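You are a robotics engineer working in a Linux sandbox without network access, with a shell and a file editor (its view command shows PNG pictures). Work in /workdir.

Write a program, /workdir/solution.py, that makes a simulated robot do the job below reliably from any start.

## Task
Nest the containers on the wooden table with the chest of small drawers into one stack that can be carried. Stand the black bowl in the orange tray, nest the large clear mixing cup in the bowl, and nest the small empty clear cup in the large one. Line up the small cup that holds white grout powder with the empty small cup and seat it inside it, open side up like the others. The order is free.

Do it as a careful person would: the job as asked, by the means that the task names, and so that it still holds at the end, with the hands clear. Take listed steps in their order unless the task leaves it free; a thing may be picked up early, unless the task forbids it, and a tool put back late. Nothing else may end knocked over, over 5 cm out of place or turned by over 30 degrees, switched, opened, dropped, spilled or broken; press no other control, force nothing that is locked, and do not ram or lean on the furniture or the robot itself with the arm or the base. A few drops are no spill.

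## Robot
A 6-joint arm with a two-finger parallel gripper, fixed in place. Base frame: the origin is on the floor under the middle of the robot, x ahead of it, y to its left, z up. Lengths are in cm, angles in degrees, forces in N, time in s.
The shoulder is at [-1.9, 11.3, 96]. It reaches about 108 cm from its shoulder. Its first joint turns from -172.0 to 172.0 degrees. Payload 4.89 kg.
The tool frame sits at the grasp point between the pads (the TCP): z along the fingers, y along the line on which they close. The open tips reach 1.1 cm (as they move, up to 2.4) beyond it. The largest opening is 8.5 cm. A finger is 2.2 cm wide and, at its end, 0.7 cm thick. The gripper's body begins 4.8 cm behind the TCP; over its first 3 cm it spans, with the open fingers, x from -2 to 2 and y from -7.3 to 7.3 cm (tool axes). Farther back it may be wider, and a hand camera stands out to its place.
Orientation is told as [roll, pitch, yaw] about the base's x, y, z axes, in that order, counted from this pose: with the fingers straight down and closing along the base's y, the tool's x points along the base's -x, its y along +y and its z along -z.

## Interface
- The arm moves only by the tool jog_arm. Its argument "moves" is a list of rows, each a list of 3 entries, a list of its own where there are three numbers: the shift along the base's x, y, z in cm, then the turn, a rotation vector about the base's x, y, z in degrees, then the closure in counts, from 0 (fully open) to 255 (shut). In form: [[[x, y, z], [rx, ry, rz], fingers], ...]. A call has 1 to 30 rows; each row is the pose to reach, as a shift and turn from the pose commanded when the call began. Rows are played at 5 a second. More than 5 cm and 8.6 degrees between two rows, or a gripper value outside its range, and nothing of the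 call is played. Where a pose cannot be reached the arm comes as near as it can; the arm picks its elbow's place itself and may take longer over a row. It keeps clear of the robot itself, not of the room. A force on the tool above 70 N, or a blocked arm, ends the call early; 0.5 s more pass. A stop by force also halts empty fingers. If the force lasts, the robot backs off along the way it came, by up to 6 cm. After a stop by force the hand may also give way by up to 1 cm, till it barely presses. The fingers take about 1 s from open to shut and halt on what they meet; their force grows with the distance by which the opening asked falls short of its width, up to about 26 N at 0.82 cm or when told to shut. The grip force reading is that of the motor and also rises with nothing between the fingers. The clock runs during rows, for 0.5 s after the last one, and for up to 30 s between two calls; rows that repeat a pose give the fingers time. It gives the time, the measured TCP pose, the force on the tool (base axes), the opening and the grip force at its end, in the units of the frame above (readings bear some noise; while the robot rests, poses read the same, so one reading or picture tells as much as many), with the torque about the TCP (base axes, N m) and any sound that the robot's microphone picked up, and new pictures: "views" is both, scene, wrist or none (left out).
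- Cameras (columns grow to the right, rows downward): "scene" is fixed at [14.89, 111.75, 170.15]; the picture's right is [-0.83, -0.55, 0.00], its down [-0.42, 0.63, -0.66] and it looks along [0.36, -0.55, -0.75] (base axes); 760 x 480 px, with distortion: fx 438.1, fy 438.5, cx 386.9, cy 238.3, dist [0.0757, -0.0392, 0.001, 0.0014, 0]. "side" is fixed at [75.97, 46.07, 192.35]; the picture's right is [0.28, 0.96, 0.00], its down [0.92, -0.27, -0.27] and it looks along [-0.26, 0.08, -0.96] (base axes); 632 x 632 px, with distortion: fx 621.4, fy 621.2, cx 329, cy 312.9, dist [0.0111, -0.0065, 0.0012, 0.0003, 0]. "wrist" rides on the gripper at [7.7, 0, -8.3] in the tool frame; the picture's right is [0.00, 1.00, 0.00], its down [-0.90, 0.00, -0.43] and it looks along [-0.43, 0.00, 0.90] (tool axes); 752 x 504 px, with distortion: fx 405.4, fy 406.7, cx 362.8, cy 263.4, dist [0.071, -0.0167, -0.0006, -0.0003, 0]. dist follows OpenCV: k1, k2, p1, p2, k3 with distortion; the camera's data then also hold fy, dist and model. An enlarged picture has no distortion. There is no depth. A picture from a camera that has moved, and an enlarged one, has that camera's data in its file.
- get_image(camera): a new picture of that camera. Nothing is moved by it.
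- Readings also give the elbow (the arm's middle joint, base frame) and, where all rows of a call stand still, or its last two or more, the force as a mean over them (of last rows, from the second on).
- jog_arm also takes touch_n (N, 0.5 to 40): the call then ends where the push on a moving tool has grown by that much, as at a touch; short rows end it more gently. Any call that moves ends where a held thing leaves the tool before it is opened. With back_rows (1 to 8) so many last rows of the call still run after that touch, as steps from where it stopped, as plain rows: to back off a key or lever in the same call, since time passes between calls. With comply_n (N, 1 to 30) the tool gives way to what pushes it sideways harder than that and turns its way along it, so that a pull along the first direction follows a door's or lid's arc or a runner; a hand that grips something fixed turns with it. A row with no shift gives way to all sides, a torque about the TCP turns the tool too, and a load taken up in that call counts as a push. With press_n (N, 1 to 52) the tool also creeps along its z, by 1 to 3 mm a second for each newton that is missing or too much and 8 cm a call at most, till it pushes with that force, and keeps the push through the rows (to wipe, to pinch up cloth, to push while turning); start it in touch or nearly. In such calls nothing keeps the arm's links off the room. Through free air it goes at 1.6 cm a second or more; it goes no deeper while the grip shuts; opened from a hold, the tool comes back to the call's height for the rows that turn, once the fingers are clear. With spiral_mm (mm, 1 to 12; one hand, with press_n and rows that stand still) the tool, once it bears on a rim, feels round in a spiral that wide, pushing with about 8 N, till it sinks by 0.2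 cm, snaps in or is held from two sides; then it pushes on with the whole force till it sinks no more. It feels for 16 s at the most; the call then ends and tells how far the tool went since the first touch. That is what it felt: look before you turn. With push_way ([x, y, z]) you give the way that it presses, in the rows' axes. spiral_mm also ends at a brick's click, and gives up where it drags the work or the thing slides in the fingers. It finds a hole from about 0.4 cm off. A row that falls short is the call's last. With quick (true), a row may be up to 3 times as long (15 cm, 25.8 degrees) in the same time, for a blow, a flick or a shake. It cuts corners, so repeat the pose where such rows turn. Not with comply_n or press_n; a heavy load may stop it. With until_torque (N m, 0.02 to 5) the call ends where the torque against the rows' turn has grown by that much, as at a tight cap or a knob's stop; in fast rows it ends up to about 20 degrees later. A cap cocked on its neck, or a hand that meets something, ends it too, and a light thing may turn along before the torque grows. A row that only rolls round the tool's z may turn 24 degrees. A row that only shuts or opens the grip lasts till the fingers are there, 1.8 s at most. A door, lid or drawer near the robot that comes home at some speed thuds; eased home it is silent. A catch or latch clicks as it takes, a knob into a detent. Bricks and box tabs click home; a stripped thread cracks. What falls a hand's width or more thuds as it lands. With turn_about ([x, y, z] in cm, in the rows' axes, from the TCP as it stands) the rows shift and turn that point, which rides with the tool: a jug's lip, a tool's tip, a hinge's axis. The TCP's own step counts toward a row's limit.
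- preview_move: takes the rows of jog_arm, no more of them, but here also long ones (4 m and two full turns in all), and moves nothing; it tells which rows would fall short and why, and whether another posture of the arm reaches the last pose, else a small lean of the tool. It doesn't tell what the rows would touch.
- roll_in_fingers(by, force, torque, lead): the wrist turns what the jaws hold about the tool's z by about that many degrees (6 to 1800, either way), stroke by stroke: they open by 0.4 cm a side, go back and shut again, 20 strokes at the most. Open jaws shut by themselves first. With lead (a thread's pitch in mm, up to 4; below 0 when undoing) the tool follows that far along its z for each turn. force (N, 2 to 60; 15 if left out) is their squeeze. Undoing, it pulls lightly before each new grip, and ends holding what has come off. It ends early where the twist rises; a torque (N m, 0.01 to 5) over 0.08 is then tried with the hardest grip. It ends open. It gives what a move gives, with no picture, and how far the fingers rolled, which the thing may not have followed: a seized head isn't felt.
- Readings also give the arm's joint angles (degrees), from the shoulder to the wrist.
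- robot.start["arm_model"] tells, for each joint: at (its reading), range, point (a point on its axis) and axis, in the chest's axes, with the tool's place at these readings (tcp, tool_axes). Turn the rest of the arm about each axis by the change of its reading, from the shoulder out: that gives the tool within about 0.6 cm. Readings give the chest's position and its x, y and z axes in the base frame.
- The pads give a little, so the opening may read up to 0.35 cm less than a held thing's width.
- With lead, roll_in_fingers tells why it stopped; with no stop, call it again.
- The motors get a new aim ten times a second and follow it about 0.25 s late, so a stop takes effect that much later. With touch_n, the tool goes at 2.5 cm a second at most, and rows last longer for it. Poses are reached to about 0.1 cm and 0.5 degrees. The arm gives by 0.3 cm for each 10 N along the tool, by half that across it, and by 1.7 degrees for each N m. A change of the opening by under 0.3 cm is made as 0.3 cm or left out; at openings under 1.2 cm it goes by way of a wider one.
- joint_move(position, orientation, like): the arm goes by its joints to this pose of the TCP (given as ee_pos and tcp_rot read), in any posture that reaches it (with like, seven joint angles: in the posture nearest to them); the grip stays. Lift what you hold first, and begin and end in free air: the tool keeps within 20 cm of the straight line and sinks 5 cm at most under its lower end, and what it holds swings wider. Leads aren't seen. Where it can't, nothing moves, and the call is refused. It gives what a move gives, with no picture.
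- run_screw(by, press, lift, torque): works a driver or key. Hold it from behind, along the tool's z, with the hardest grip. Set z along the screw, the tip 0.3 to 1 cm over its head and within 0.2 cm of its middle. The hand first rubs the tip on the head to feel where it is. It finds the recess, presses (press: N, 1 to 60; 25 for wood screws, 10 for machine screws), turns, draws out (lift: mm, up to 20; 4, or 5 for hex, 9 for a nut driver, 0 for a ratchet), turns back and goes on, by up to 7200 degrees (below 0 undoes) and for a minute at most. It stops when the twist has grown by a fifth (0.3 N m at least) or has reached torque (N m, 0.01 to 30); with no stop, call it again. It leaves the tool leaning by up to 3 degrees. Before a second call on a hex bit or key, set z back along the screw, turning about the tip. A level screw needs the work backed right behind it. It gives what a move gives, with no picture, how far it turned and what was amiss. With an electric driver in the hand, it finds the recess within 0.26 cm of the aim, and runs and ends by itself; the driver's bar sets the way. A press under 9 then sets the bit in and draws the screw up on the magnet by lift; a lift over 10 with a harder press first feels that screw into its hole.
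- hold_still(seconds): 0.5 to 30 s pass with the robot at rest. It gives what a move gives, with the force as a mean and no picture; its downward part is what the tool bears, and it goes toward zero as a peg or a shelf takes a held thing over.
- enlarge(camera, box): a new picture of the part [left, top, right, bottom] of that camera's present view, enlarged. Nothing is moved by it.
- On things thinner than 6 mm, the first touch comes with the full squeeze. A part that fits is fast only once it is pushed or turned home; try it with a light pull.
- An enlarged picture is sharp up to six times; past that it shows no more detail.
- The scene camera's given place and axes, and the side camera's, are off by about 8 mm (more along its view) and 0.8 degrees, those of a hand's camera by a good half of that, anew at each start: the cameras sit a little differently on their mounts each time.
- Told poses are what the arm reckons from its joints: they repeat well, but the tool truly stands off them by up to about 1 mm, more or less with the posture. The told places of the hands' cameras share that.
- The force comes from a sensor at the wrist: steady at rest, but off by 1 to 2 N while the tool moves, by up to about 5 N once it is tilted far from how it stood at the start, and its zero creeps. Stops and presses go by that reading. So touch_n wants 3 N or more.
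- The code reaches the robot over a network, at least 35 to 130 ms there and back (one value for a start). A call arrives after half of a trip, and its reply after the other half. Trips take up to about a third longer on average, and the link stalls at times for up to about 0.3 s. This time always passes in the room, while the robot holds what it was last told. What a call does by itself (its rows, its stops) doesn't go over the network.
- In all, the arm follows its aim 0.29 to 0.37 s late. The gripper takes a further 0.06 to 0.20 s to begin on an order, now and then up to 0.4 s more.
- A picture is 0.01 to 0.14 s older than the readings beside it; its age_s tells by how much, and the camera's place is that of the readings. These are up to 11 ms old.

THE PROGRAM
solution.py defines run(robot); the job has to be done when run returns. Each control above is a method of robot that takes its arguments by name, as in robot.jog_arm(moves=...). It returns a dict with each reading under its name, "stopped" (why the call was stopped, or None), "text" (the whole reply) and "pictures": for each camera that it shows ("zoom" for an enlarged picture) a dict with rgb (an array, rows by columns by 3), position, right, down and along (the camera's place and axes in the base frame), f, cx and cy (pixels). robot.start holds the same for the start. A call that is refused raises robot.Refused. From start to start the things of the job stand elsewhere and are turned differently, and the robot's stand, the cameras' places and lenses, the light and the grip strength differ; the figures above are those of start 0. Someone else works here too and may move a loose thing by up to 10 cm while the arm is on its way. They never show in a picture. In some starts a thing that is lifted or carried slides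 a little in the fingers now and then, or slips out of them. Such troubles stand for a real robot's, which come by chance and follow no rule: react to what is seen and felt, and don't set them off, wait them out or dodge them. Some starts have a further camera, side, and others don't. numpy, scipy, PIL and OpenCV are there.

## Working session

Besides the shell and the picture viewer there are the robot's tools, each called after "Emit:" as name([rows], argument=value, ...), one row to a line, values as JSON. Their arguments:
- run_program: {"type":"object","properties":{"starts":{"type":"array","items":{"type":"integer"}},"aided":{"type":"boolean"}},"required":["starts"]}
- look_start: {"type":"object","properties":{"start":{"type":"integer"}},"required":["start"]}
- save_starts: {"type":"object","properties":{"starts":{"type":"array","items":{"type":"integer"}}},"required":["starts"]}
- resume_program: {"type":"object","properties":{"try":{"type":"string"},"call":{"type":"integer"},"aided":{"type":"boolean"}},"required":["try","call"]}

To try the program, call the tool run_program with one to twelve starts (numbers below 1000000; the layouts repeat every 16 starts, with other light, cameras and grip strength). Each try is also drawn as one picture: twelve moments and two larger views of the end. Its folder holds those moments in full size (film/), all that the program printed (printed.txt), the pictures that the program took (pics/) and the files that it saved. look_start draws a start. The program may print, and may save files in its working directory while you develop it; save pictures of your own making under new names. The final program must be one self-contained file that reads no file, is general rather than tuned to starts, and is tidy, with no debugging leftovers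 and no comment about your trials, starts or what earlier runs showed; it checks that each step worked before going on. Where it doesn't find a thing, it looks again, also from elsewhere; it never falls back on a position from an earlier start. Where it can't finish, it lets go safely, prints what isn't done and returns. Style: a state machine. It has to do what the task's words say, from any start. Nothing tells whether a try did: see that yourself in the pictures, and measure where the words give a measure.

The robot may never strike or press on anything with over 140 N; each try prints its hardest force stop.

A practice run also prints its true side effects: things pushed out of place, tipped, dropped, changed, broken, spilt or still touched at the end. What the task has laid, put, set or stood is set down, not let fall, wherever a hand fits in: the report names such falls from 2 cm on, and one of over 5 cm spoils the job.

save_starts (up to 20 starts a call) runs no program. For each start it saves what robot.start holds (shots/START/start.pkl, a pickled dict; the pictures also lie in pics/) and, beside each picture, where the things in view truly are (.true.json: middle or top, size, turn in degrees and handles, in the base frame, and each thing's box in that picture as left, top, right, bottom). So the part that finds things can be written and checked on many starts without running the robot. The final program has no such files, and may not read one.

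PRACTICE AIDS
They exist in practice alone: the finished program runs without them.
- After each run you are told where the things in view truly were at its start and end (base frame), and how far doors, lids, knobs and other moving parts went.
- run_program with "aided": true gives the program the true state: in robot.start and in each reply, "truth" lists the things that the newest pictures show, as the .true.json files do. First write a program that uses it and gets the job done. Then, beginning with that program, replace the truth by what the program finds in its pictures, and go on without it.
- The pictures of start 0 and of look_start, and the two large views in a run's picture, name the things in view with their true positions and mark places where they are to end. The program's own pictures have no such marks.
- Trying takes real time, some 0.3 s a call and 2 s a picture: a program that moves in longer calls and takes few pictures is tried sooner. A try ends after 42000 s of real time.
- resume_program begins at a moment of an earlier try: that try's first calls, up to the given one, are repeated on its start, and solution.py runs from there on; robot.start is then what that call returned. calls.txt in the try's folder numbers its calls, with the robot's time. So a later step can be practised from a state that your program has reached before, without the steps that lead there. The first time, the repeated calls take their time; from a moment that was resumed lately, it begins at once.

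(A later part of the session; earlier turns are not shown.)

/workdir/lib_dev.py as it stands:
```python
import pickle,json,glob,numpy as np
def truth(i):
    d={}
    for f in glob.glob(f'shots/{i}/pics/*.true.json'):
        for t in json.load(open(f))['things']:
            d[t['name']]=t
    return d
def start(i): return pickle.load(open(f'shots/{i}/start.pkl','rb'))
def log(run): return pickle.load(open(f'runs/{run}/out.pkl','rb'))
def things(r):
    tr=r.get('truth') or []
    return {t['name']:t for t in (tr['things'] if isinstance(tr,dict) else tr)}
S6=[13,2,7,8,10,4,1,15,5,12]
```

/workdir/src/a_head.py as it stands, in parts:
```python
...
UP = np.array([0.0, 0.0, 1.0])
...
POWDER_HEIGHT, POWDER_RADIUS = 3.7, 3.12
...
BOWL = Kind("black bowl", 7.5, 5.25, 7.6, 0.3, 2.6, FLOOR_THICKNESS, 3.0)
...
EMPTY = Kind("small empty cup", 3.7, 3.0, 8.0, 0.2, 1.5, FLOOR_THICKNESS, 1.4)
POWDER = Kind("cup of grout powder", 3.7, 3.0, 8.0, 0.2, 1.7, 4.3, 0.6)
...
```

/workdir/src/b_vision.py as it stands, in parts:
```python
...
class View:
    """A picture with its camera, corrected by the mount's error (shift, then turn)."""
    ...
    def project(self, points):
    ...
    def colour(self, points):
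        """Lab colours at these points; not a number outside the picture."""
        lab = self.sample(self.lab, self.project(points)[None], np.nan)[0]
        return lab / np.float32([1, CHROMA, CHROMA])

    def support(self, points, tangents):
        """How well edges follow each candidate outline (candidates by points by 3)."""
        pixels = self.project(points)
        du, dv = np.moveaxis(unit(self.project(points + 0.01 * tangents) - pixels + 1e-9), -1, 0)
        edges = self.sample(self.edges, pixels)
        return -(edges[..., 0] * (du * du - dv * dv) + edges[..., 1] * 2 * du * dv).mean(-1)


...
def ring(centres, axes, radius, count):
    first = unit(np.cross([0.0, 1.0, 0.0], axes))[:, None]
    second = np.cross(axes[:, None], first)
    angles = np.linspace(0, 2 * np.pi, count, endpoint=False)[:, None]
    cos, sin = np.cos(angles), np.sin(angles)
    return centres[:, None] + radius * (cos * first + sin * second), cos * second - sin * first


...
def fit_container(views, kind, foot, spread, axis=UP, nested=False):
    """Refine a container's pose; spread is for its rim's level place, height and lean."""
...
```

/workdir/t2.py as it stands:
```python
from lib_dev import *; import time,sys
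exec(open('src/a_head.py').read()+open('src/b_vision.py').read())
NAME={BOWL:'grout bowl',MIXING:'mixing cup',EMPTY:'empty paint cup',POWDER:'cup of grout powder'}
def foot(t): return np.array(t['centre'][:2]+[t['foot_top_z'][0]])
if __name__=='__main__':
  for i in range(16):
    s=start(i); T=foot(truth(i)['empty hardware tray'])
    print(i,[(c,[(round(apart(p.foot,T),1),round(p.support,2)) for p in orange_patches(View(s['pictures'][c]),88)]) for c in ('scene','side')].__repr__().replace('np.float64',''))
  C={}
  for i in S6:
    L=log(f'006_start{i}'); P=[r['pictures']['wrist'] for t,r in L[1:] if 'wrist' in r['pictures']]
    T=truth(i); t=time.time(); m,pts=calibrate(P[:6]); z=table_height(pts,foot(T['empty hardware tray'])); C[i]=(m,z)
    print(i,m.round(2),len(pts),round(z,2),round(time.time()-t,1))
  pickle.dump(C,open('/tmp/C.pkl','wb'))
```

View /tmp/m.png

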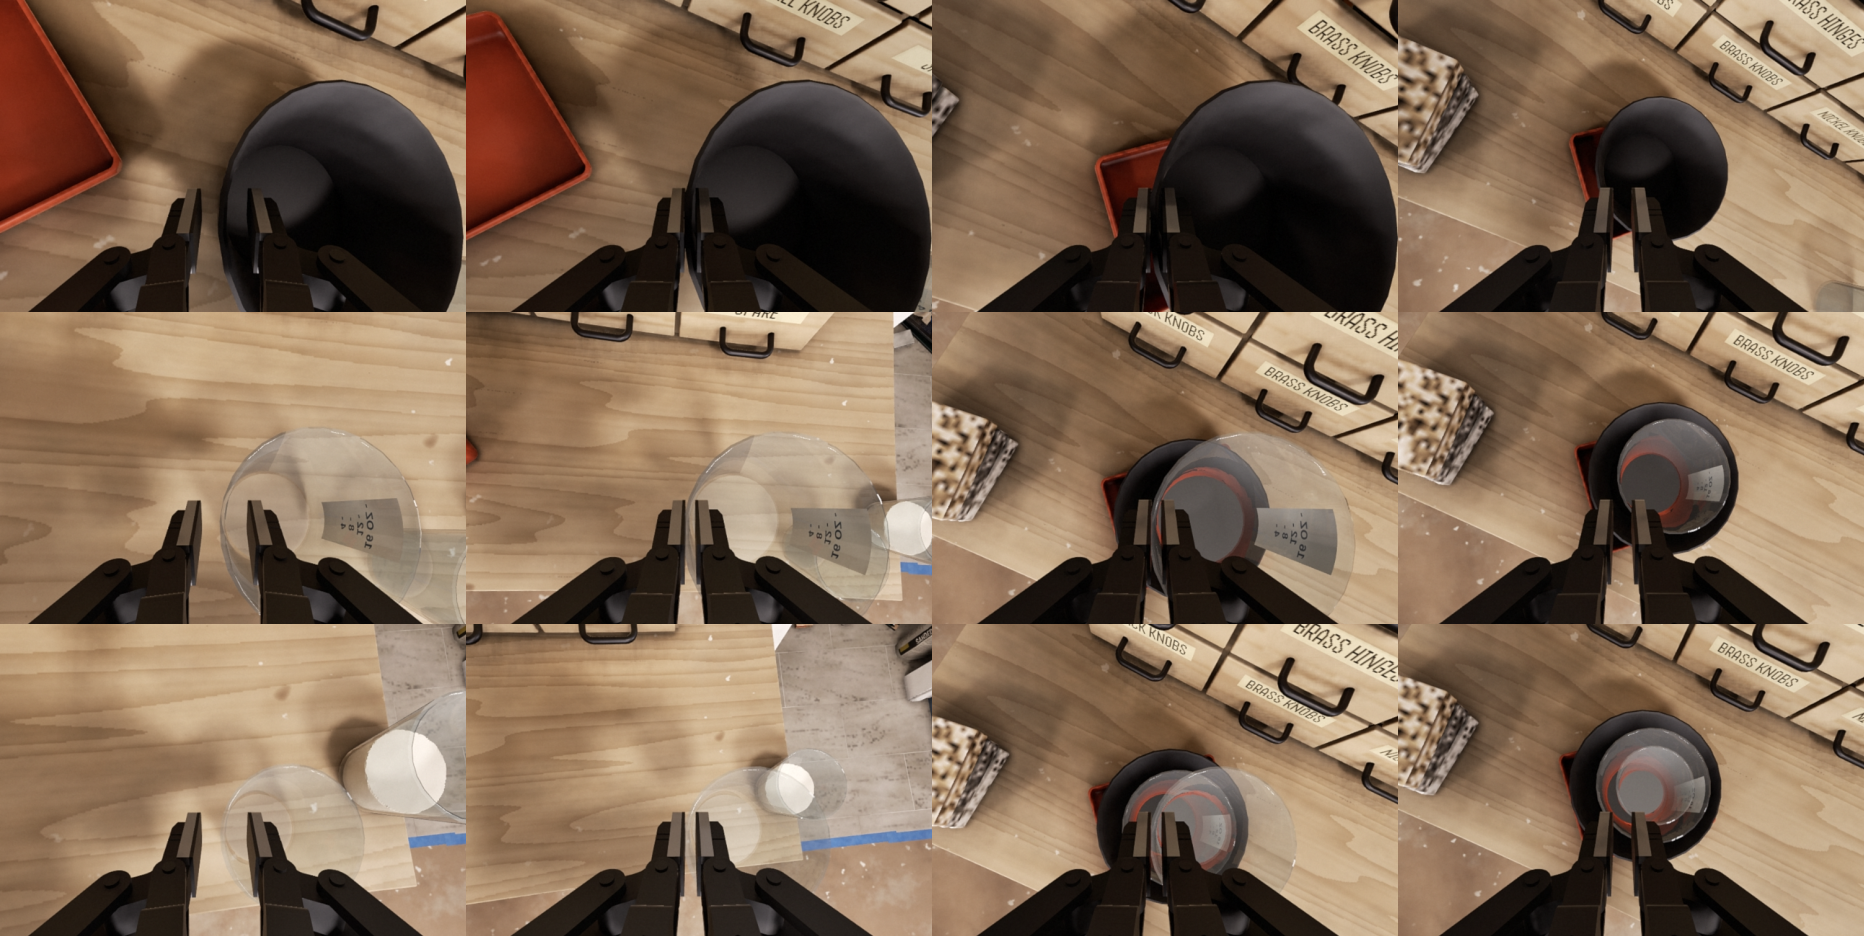

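```bash
cd /workdir && python3 -c "
from lib_dev import *
L=log('003_start0')
for i in (6,16,36,42):
  for k,v in things(L[i][1]).items(): print(i,v)
for i in range(16):
  s=start(i); print(i,s['chest position'],s['ee_pos'],s['tcp_rot'],list(s['pictures']), np.round(s['pictures']['scene']['position']))
print(list(L[6][1]['pictures']['wrist']))
for r in (3,4,8,11,13,14):
  L=log(f'005_start{r}'); print(r,[(t,x['grip_width'],x['gripper_force']) for t,x in L if t in('shut','_lift')])
for i in S6:
  L=log(f'006_start{i}'); T={}; mv=[]
  for t,r in L:
    for n,x in things(r).items():
      if n in T and np.linalg.norm(np.array(T[n])-x['centre'])>.5: mv.append((t,n))
      T[n]=x['centre']
  print(i,mv)
"; grep -n "closure\|s.g\b\|a.g *=" runs/005_start3/solution.py | head; nproc
```

```text
6 {'name': 'grout bowl', 'centre': [57.7, 72.7, 95.9], 'size': [15.0, 14.6, 7.6], 'yaw': 138.0, 'tilt': 1, 'foot_top_z': [92.0, 99.9]}
6 {'name': 'empty hardware tray', 'centre': [41.4, 88.2, 89.2], 'size': [16.0, 13.0, 2.5], 'yaw': 178.0, 'tilt': 0, 'foot_top_z': [88.0, 90.5]}
6 {'name': 'mixing cup', 'centre': [64.4, 59.0, 93.0], 'size': [10.0, 9.8, 10.0], 'yaw': 45.0, 'tilt': 0, 'foot_top_z': [88.0, 98.0]}
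6 {'name': 'empty paint cup', 'centre': [70.5, 48.0, 92.0], 'size': [7.4, 7.2, 8.0], 'yaw': 76.0, 'tilt': 0, 'foot_top_z': [88.0, 96.0]}
6 {'name': 'cup of grout powder', 'centre': [80.1, 42.9, 92.0], 'size': [7.4, 7.2, 8.0], 'yaw': -45.0, 'tilt': 0, 'foot_top_z': [88.0, 96.0]}
6 {'name': 'nickel hinges drawer', 'centre': [76.6, 91.4, 99.9], 'handles': [[68.0, 82.8, 99.6]], 'moves': 'slides', 'axis': [-0.71, -0.71, 0.0], 'now': 0.0, 'shut_open': [0.0, 16.0]}
6 {'name': 'brass hinges drawer', 'centre': [64.5, 103.4, 99.9], 'handles': [[55.9, 94.8, 99.6]], 'moves': 'slides', 'axis': [-0.71, -0.71, 0.0], 'now': 0.0, 'shut_open': [0.0, 16.0]}
6 {'name': 'nickel knobs drawer', 'centre': [76.6, 91.4, 91.4], 'handles': [[68.0, 82.8, 91.2]], 'moves': 'slides', 'axis': [-0.71, -0.71, 0.0], 'now': 0.0, 'shut_open': [0.0, 16.0]}
6 {'name': 'elbows drawer', 'centre': [76.6, 91.4, 108.4], 'handles': [[68.0, 82.8, 108.2]], 'moves': 'slides', 'axis': [-0.71, -0.71, 0.0], 'now': 0.0, 'shut_open': [0.0, 16.0]}
6 {'name': 'brass knobs drawer', 'centre': [64.5, 103.4, 91.4], 'handles': [[55.9, 94.8, 91.2]], 'moves': 'slides', 'axis': [-0.71, -0.71, 0.0], 'now': 0.0, 'shut_open': [0.0, 16.0]}
6 {'name': 'braces drawer', 'centre': [64.5, 103.4, 108.4], 'handles': [[55.9, 94.8, 108.2]], 'moves': 'slides', 'axis': [-0.71, -0.71, 0.0], 'now': 0.0, 'shut_open': [0.0, 16.0]}
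6 {'name': 'yellow nuts drawer', 'centre': [76.6, 91.4, 116.9], 'handles': [[68.0, 82.8, 116.6]], 'moves': 'slides', 'axis': [-0.71, -0.71, 0.0], 'now': 0.0, 'shut_open': [0.0, 16.0]}
6 {'name': 'red nuts drawer', 'centre': [64.5, 103.4, 116.9], 'handles': [[55.9, 94.8, 116.6]], 'moves': 'slides', 'axis': [-0.71, -0.71, 0.0], 'now': 0.0, 'shut_open': [0.0, 16.0]}
6 {'name': 'catches drawer', 'centre': [88.6, 79.4, 99.9], 'handles': [[80.0, 70.8, 99.6]], 'moves': 'slides', 'axis': [-0.71, -0.71, 0.0], 'now': 0.0, 'shut_open': [0.0, 16.0]}
6 {'name': 'spare drawer', 'centre': [88.6, 79.4, 91.4], 'handles': [[80.0, 70.8, 91.2]], 'moves': 'slides', 'axis': [-0.71, -0.71, 0.0], 'now': 0.0, 'shut_open': [0.0, 16.0]}
6 {'name': 'tees drawer', 'centre': [88.6, 79.4, 108.4], 'handles': [[80.0, 70.8, 108.2]], 'moves': 'slides', 'axis': [-0.71, -0.71, 0.0], 'now': 0.0, 'shut_open': [0.0, 16.0]}
16 {'name': 'grout bowl', 'centre': [41.4, 88.2, 92.2], 'size': [15.0, 14.6, 7.6], 'yaw': 151.0, 'tilt': 0, 'foot_top_z': [88.4, 96.0]}
16 {'name': 'empty hardware tray', 'centre': [41.4, 88.3, 89.2], 'size': [16.0, 13.0, 2.5], 'yaw': 178.0, 'tilt': 0, 'foot_top_z': [88.0, 90.5]}
16 {'name': 'mixing cup', 'centre': [64.3, 58.8, 102.7], 'size': [10.0, 9.8, 10.0], 'yaw': 42.0, 'tilt': 2, 'foot_top_z': [97.5, 107.9]}
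16 {'name': 'empty paint cup', 'centre': [70.5, 48.0, 92.0], 'size': [7.4, 7.2, 8.0], 'yaw': 76.0, 'tilt': 0, 'foot_top_z': [88.0, 96.0]}
16 {'name': 'cup of grout powder', 'centre': [80.1, 42.9, 92.0], 'size': [7.4, 7.2, 8.0], 'yaw': -45.0, 'tilt': 0, 'foot_top_z': [88.0, 96.0]}
16 {'name': 'tees drawer', 'centre': [88.6, 79.4, 108.4], 'handles': [[80.0, 70.8, 108.2]], 'moves': 'slides', 'axis': [-0.71, -0.71, 0.0], 'now': 0.0, 'shut_open': [0.0, 16.0]}
16 {'name': 'elbows drawer', 'centre': [76.6, 91.4, 108.4], 'handles': [[68.0, 82.8, 108.2]], 'moves': 'slides', 'axis': [-0.71, -0.71, 0.0], 'now': 0.0, 'shut_open': [0.0, 16.0]}
16 {'name': 'catches drawer', 'centre': [88.6, 79.4, 99.9], 'handles': [[80.0, 70.8, 99.6]], 'moves': 'slides', 'axis': [-0.71, -0.71, 0.0], 'now': 0.0, 'shut_open': [0.0, 16.0]}
16 {'name': 'old hardware drawer', 'centre': [88.6, 79.4, 116.9], 'handles': [[80.0, 70.8, 116.6]], 'moves': 'slides', 'axis': [-0.71, -0.71, 0.0], 'now': 0.0, 'shut_open': [0.0, 16.0]}
16 {'name': 'nickel hinges drawer', 'centre': [76.6, 91.4, 99.9], 'handles': [[68.0, 82.8, 99.6]], 'moves': 'slides', 'axis': [-0.71, -0.71, 0.0], 'now': 0.0, 'shut_open': [0.0, 16.0]}
16 {'name': 'yellow nuts drawer', 'centre': [76.6, 91.4, 116.9], 'handles': [[68.0, 82.8, 116.6]], 'moves': 'slides', 'axis': [-0.71, -0.71, 0.0], 'now': 0.0, 'shut_open': [0.0, 16.0]}
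16 {'name': 'spare drawer', 'centre': [88.6, 79.4, 91.4], 'handles': [[80.0, 70.8, 91.2]], 'moves': 'slides', 'axis': [-0.71, -0.71, 0.0], 'now': 0.0, 'shut_open': [0.0, 16.0]}
16 {'name': 'nickel knobs drawer', 'centre': [76.6, 91.4, 91.4], 'handles': [[68.0, 82.8, 91.2]], 'moves': 'slides', 'axis': [-0.71, -0.71, 0.0], 'now': 0.0, 'shut_open': [0.0, 16.0]}
16 {'name': 'braces drawer', 'centre': [64.5, 103.4, 108.4], 'handles': [[55.9, 94.8, 108.2]], 'moves': 'slides', 'axis': [-0.71, -0.71, 0.0], 'now': 0.0, 'shut_open': [0.0, 16.0]}
16 {'name': 'brass hinges drawer', 'centre': [64.5, 103.4, 99.9], 'handles': [[55.9, 94.8, 99.6]], 'moves': 'slides', 'axis': [-0.71, -0.71, 0.0], 'now': 0.0, 'shut_open': [0.0, 16.0]}
16 {'name': 'red nuts drawer', 'centre': [64.5, 103.4, 116.9], 'handles': [[55.9, 94.8, 116.6]], 'moves': 'slides', 'axis': [-0.71, -0.71, 0.0], 'now': 0.0, 'shut_open': [0.0, 16.0]}
36 {'name': 'grout bowl', 'centre': [41.4, 88.2, 92.2], 'size': [15.0, 14.6, 7.6], 'yaw': 151.0, 'tilt': 0, 'foot_top_z': [88.4, 96.0]}
36 {'name': 'empty hardware tray', 'centre': [41.4, 88.3, 89.2], 'size': [16.0, 13.0, 2.5], 'yaw': 178.0, 'tilt': 0, 'foot_top_z': [88.0, 90.5]}
36 {'name': 'mixing cup', 'centre': [41.3, 87.9, 93.8], 'size': [10.0, 9.8, 10.0], 'yaw': 62.0, 'tilt': 0, 'foot_top_z': [88.8, 98.8]}
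36 {'name': 'empty paint cup', 'centre': [41.9, 87.8, 93.2], 'size': [7.4, 7.2, 8.0], 'yaw': 103.0, 'tilt': 0, 'foot_top_z': [89.2, 97.2]}
36 {'name': 'cup of grout powder', 'centre': [80.1, 42.9, 104.1], 'size': [7.4, 7.2, 8.0], 'yaw': -45.0, 'tilt': 3, 'foot_top_z': [99.8, 108.3]}
36 {'name': 'tees drawer', 'centre': [88.6, 79.4, 108.4], 'handles': [[80.0, 70.8, 108.2]], 'moves': 'slides', 'axis': [-0.71, -0.71, 0.0], 'now': 0.0, 'shut_open': [0.0, 16.0]}
36 {'name': 'old hardware drawer', 'centre': [88.6, 79.4, 116.9], 'handles': [[80.0, 70.8, 116.6]], 'moves': 'slides', 'axis': [-0.71, -0.71, 0.0], 'now': 0.0, 'shut_open': [0.0, 16.0]}
36 {'name': 'catches drawer', 'centre': [88.6, 79.4, 99.9], 'handles': [[80.0, 70.8, 99.6]], 'moves': 'slides', 'axis': [-0.71, -0.71, 0.0], 'now': 0.0, 'shut_open': [0.0, 16.0]}
36 {'name': 'spare drawer', 'centre': [88.6, 79.4, 91.4], 'handles': [[80.0, 70.8, 91.2]], 'moves': 'slides', 'axis': [-0.71, -0.71, 0.0], 'now': 0.0, 'shut_open': [0.0, 16.0]}
42 {'name': 'grout bowl', 'centre': [41.4, 88.2, 92.2], 'size': [15.0, 14.6, 7.6], 'yaw': 151.0, 'tilt': 0, 'foot_top_z': [88.4, 96.0]}
42 {'name': 'empty hardware tray', 'centre': [41.4, 88.3, 89.2], 'size': [16.0, 13.0, 2.5], 'yaw': 178.0, 'tilt': 0, 'foot_top_z': [88.0, 90.5]}
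42 {'name': 'mixing cup', 'centre': [41.5, 87.9, 93.8], 'size': [10.0, 9.8, 10.0], 'yaw': 61.0, 'tilt': 0, 'foot_top_z': [88.8, 98.8]}
42 {'name': 'empty paint cup', 'centre': [41.3, 87.9, 93.2], 'size': [7.4, 7.2, 8.0], 'yaw': 97.0, 'tilt': 0, 'foot_top_z': [89.2, 97.2]}
42 {'name': 'cup of grout powder', 'centre': [41.2, 87.9, 97.5], 'size': [7.4, 7.2, 8.0], 'yaw': -4.0, 'tilt': 1, 'foot_top_z': [93.5, 101.6]}
42 {'name': 'worktop sample', 'centre': [19.0, 102.4, 89.0], 'size': [10.0, 10.0, 2.0], 'yaw': -45.0, 'tilt': 0, 'foot_top_z': [88.0, 90.0]}
42 {'name': 'braces drawer', 'centre': [64.5, 103.4, 108.4], 'handles': [[55.9, 94.8, 108.2]], 'moves': 'slides', 'axis': [-0.71, -0.71, 0.0], 'now': 0.0, 'shut_open': [0.0, 16.0]}
42 {'name': 'dowels drawer', 'centre': [52.5, 115.5, 108.4], 'handles': [[43.9, 106.8, 108.2]], 'moves': 'slides', 'axis': [-0.71, -0.71, 0.0], 'now': 0.0, 'shut_open': [0.0, 16.0]}
42 {'name': 'brass hinges drawer', 'centre': [64.5, 103.4, 99.9], 'handles': [[55.9, 94.8, 99.6]], 'moves': 'slides', 'axis': [-0.71, -0.71, 0.0], 'now': 0.0, 'shut_open': [0.0, 16.0]}
42 {'name': 'red nuts drawer', 'centre': [64.5, 103.4, 116.9], 'handles': [[55.9, 94.8, 116.6]], 'moves': 'slides', 'axis': [-0.71, -0.71, 0.0], 'now': 0.0, 'shut_open': [0.0, 16.0]}
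42 {'name': 'black hinges drawer', 'centre': [52.5, 115.5, 99.9], 'handles': [[43.9, 106.8, 99.6]], 'moves': 'slides', 'axis': [-0.71, -0.71, 0.0], 'now': 0.0, 'shut_open': [0.0, 16.0]}
42 {'name': 'crimp rings drawer', 'centre': [52.5, 115.5, 116.9], 'handles': [[43.9, 106.8, 116.6]], 'moves': 'slides', 'axis': [-0.71, -0.71, 0.0], 'now': 0.0, 'shut_open': [0.0, 16.0]}
42 {'name': 'brass knobs drawer', 'centre': [64.5, 103.4, 91.4], 'handles': [[55.9, 94.8, 91.2]], 'moves': 'slides', 'axis': [-0.71, -0.71, 0.0], 'now': 0.0, 'shut_open': [0.0, 16.0]}
42 {'name': 'cabinet knob', 'centre': [69.8, 91.3, 90.9], 'size': [3.1, 3.1, 2.7], 'yaw': -17.0, 'tilt': 0, 'foot_top_z': [89.5, 92.2]}
0 [0.02, 0.02, 96.01] [24.96, 29.69, 129.54] [0.0, 0.0, 0.0] ['scene', 'wrist', 'side'] [ 15. 112. 170.]
1 [0.01, 0.0, 95.99] [46.38, 10.22, 122.02] [0.2, -0.2, 0.0] ['scene', 'wrist', 'side'] [ -1.  94. 179.]
2 [0.01, 0.0, 96.02] [4.49, 38.53, 127.76] [0.0, 0.0, 0.0] ['scene', 'wrist', 'side'] [117.  23. 160.]
3 [-0.01, 0.01, 96.0] [24.2, 39.14, 128.41] [0.0, 0.0, -0.1] ['scene', 'wrist', 'side'] [  9. 113. 167.]
4 [0.01, 0.0, 95.99] [45.88, 11.99, 126.7] [0.0, -0.1, 0.1] ['scene', 'wrist', 'side'] [ 36. 102. 179.]
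5 [-0.02, 0.01, 96.02] [46.61, 8.72, 123.12] [-0.1, -0.1, 0.1] ['scene', 'wrist', 'side'] [ 93.  11. 180.]
6 [0.0, -0.0, 96.01] [32.36, 34.59, 125.12] [0.1, -0.1, 0.1] ['scene', 'wrist', 'side'] [ 79.  -7. 159.]
7 [0.0, -0.02, 95.99] [38.17, 6.76, 128.64] [-0.1, 0.0, -0.1] ['scene', 'wrist', 'side'] [-11.  70. 184.]
8 [-0.0, 0.0, 96.0] [36.84, 29.85, 127.46] [0.0, 0.0, 0.1] ['scene', 'wrist', 'side'] [104.   2. 163.]
9 [0.0, -0.01, 96.02] [24.47, 42.95, 123.71] [0.0, 0.1, -0.1] ['scene', 'wrist', 'side'] [ 79.  19. 182.]
10 [0.01, -0.01, 96.01] [45.05, 14.72, 126.62] [0.0, 0.0, 0.1] ['scene', 'wrist', 'side'] [-16.  76. 168.]
11 [-0.01, -0.0, 95.98] [36.17, 36.08, 123.47] [0.0, 0.0, 0.0] ['scene', 'wrist', 'side'] [-38.  84. 189.]
12 [-0.01, 0.01, 96.0] [42.33, 21.34, 119.77] [0.0, -0.1, 0.1] ['scene', 'wrist', 'side'] [ 62.  -3. 178.]
13 [-0.0, -0.0, 96.0] [6.05, 38.32, 126.51] [0.1, 0.0, 0.0] ['scene', 'wrist', 'side'] [-44.  65. 199.]
14 [0.0, 0.01, 95.99] [31.97, 21.99, 129.93] [0.1, 0.1, -0.2] ['scene', 'wrist', 'side'] [ -2.  87. 175.]
15 [0.0, -0.01, 96.01] [32.72, 20.96, 127.28] [0.0, -0.1, 0.0] ['scene', 'wrist', 'side'] [ 52. -24. 158.]
['position', 'right', 'down', 'along', 'f', 'cx', 'cy', 'fy', 'dist', 'model', 'age_s', 'rgb']
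3 [('shut', 7.24, 42.2), ('_lift', 7.24, 42.2)]
4 [('shut', 7.24, 31.0), ('_lift', 7.24, 31.6)]
8 [('shut', 7.24, 31.4), ('_lift', 7.24, 31.0)]
11 [('shut', 7.19, 19.8), ('_lift', 7.15, 18.6)]
13 [('shut', 6.54, 0.1), ('_lift', 6.54, 0.1)]
14 [('shut', 7.16, 20.8), ('_lift', 7.16, 20.3)]
13 []
2 []
7 []
8 []
10 []
4 []
1 [('look empty hardware tray', 'worktop sample')]
15 [('look empty paint cup', 'magnetic catch')]
5 []
12 []
12:    def __init__(s,robot): s.r=robot; s.last=robot.start; s.g=0; s.T={}; s.note(robot.start,'start')
22:        rows=[[list(d*i/n),list(w*i/n),s.g] for i in list(range(1,n+1))+[n,n]]
24:    def grip(s,g,tag,views='none'):
25:        s.g=g; s.note(s.r.jog_arm(moves=[[[0,0,0],[0,0,0],g]]*4,views=views),tag)
40:    a=A(robot); a.go(a.last['ee_pos'],tool_rot(90,0),'_turn'); a.g=0
2
```

```bash
cd /workdir && cat > t5.py <<'EOF'
from t2 import *
C=pickle.load(open('/tmp/C.pkl','rb'))
np.set_printoptions(precision=2,suppress=True,linewidth=200)
def shows(v,p):
    u=v.project(p); h,w=v.rgb.shape[:2]
    return 25<u[0]<w-25 and 25<u[1]<h-25
for i in S6:
    L=log(f'006_start{i}'); T=truth(i); m,z=C[i]
    S=[View(r['pictures']['wrist'],m) for t,r in L if t=='survey']
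    for k in (BOWL,EMPTY,POWDER):
        f=foot(T[NAME[k]]); V=S+[View(r['pictures']['wrist'],m) for t,r in L if t=='look '+NAME[k]]
        out=[]
        for v in V:
            if not shows(v,f+k.height*UP): out.append(' '*27); continue
            s=fit_container([v],k,f,(.15,0,0))
            pts,tan=ring(s.foot[None]+POWDER_HEIGHT*UP,UP[None],POWDER_RADIUS,48)
            sup=v.support(pts,tan)[0]
            c=v.colour(ring(s.foot[None]+POWDER_HEIGHT*UP,UP[None],2.0,24)[0][0]); c=np.nanmedian(c,0)
            o=v.colour(ring(s.foot[None],UP[None],k.rim+4,48)[0][0]); o=np.nanmedian(o,0)
            out.append('%.2f %5.2f L%2.0f/%2.0f C%2.0f/%2.0f  '%(s.support,sup,c[0],o[0],np.hypot(*c[1:]),np.hypot(*o[1:])))
        print('%2d'%i,k.name[:7],'|'.join(out))
EOF
python3 t5.py
```

```text
13 black b 0.86  0.08 L 5/65 C 2/25  |0.85  0.19 L 6/60 C 2/25  |0.69  0.12 L 4/59 C 2/24  |0.89  0.22 L 8/58 C 4/26  |0.82  0.01 L 3/54 C 1/25  
13 small e                            |0.64  0.06 L68/68 C14/22  |0.62  0.09 L67/66 C13/23  |0.62  0.10 L67/72 C18/21  |0.68  0.12 L63/61 C20/25  
13 cup of                             |0.58  0.54 L88/68 C 7/20  |0.54  0.59 L86/65 C 6/21  |                           |0.71  0.84 L89/63 C 7/24  
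 2 black b 0.86  0.05 L 5/39 C 2/20  |0.87  0.17 L 6/43 C 2/16  |0.71  0.11 L 5/48 C 2/14  |0.88  0.08 L 5/54 C 2/21  |0.82  0.03 L 2/54 C 1/23  
 2 small e                            |0.62  0.14 L64/66 C13/22  |0.65  0.17 L67/67 C13/24  |0.54  0.10 L62/64 C16/22  |0.64  0.05 L58/55 C18/23  
 2 cup of                             |                           |0.55  0.61 L88/64 C 8/15  |                           |0.71  0.82 L92/63 C 9/23  
 7 black b 0.72  0.07 L 5/41 C 2/13  |0.86  0.07 L 2/41 C 1/20  |                           |0.76  0.00 L 1/44 C 0/20  |0.81  0.01 L 3/49 C 1/21  
 7 small e                            |0.55  0.04 L62/56 C10/16  |0.64  0.07 L67/66 C10/19  |0.34  0.01 L55/55 C13/16  |0.62  0.07 L53/50 C15/20  
 7 cup of                             |0.51  0.58 L75/62 C 4/11  |0.55  0.58 L85/62 C 4/14  |                           |0.68  0.80 L74/50 C 4/19  
 8 black b 0.86  0.08 L 6/55 C 2/14  |0.87  0.20 L 6/50 C 2/14  |0.76  0.06 L 5/45 C 2/13  |0.87  0.14 L10/44 C 2/15  |0.81 -0.02 L 4/43 C 1/16  
 8 small e                            |0.50  0.12 L49/56 C 6/12  |0.54  0.15 L43/56 C 6/13  |0.55  0.11 L51/60 C 8/13  |0.60  0.17 L48/52 C 9/14  
 8 cup of                             |0.50  0.71 L76/56 C 2/12  |0.47  0.72 L70/52 C 2/11  |                           |0.67  0.81 L84/60 C 2/14  
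10 black b 0.86  0.08 L 6/42 C 2/18  |0.88  0.17 L 6/57 C 2/21  |0.62  0.12 L 5/54 C 1/13  |0.87 -0.01 L 1/50 C 0/21  |0.83 -0.01 L 2/52 C 1/21  
10 small e                            |0.59  0.04 L65/61 C13/15  |0.60  0.10 L67/71 C12/19  |0.44  0.02 L60/57 C15/15  |0.61  0.07 L60/60 C16/21  
10 cup of                             |                           |0.63  0.64 L88/72 C 5/18  |                           |0.59  0.69 L79/62 C 4/18  
 4 black b 0.87  0.12 L 7/58 C 4/30  |0.88  0.26 L 8/56 C 5/29  |0.71  0.08 L10/61 C 6/28  |0.90  0.23 L12/54 C 6/30  |0.83 -0.01 L 3/49 C 2/30  
 4 small e                            |0.52  0.12 L50/59 C20/28  |0.52  0.14 L60/69 C23/32  |0.52  0.08 L55/63 C23/29  |0.59  0.12 L59/61 C26/32  
 4 cup of                             |0.48  0.66 L76/53 C15/27  |0.49  0.71 L88/65 C17/30  |                           |0.65  0.80 L85/61 C15/28  
 1 black b 0.87  0.08 L 6/51 C 2/21  |0.86  0.10 L 5/59 C 1/23  |                           |0.82  0.02 L 1/47 C 0/16  |0.81  0.02 L 2/62 C 1/24  
 1 small e                            |0.55  0.07 L67/71 C13/21  |0.61  0.11 L67/65 C12/22  |0.51  0.06 L59/56 C16/18  |0.61  0.12 L61/57 C17/22  
 1 cup of                             |0.51  0.54 L86/68 C 7/15  |0.51  0.61 L85/72 C 6/15  |0.40  0.57 L79/69 C 7/16  |0.69  0.82 L89/62 C 7/22  
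15 black b 0.85  0.04 L 6/37 C 2/13  |0.87  0.12 L 5/43 C 1/16  |0.62  0.11 L 5/43 C 1/ 7  |0.81 -0.01 L 1/42 C 0/16  |0.80 -0.04 L 2/52 C 1/17  
15 small e                            |0.59  0.11 L61/62 C 7/14  |0.62  0.09 L62/63 C 7/17  |0.54  0.07 L51/55 C 9/12  |0.62  0.13 L50/49 C11/16  
15 cup of                             |0.45  0.61 L77/58 C 2/13  |0.56  0.63 L83/63 C 2/14  |                           |0.67  0.79 L77/53 C 2/15  
 5 black b 0.88  0.07 L 6/54 C 1/19  |0.88  0.11 L 6/53 C 1/19  |                           |0.87  0.02 L 5/49 C 1/18  |0.82 -0.01 L 2/54 C 0/19  
 5 small e                            |0.59  0.07 L62/69 C10/18  |0.57  0.06 L61/68 C 9/17  |0.57  0.14 L64/72 C12/17  |0.59  0.15 L61/62 C14/19  
 5 cup of                             |0.52  0.58 L89/65 C 4/11  |0.51  0.63 L85/64 C 3/10  |                           |0.68  0.83 L89/64 C 3/17  
12 black b 0.85  0.02 L 4/55 C 1/23  |0.87 -0.02 L 2/55 C 1/22  |0.53  0.00 L 3/55 C 1/ 8  |0.86  0.04 L 4/55 C 1/23  |0.84 -0.00 L 4/59 C 1/23  
12 small e                            |0.63  0.11 L72/65 C 8/17  |0.69  0.13 L78/70 C 7/22  |0.61  0.06 L67/65 C13/15  |0.70  0.09 L67/67 C16/23  
12 cup of                             |0.54  0.48 L86/68 C 6/14  |0.56  0.57 L93/69 C 6/13  |                           |0.72  0.77 L91/61 C 7/20  
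```

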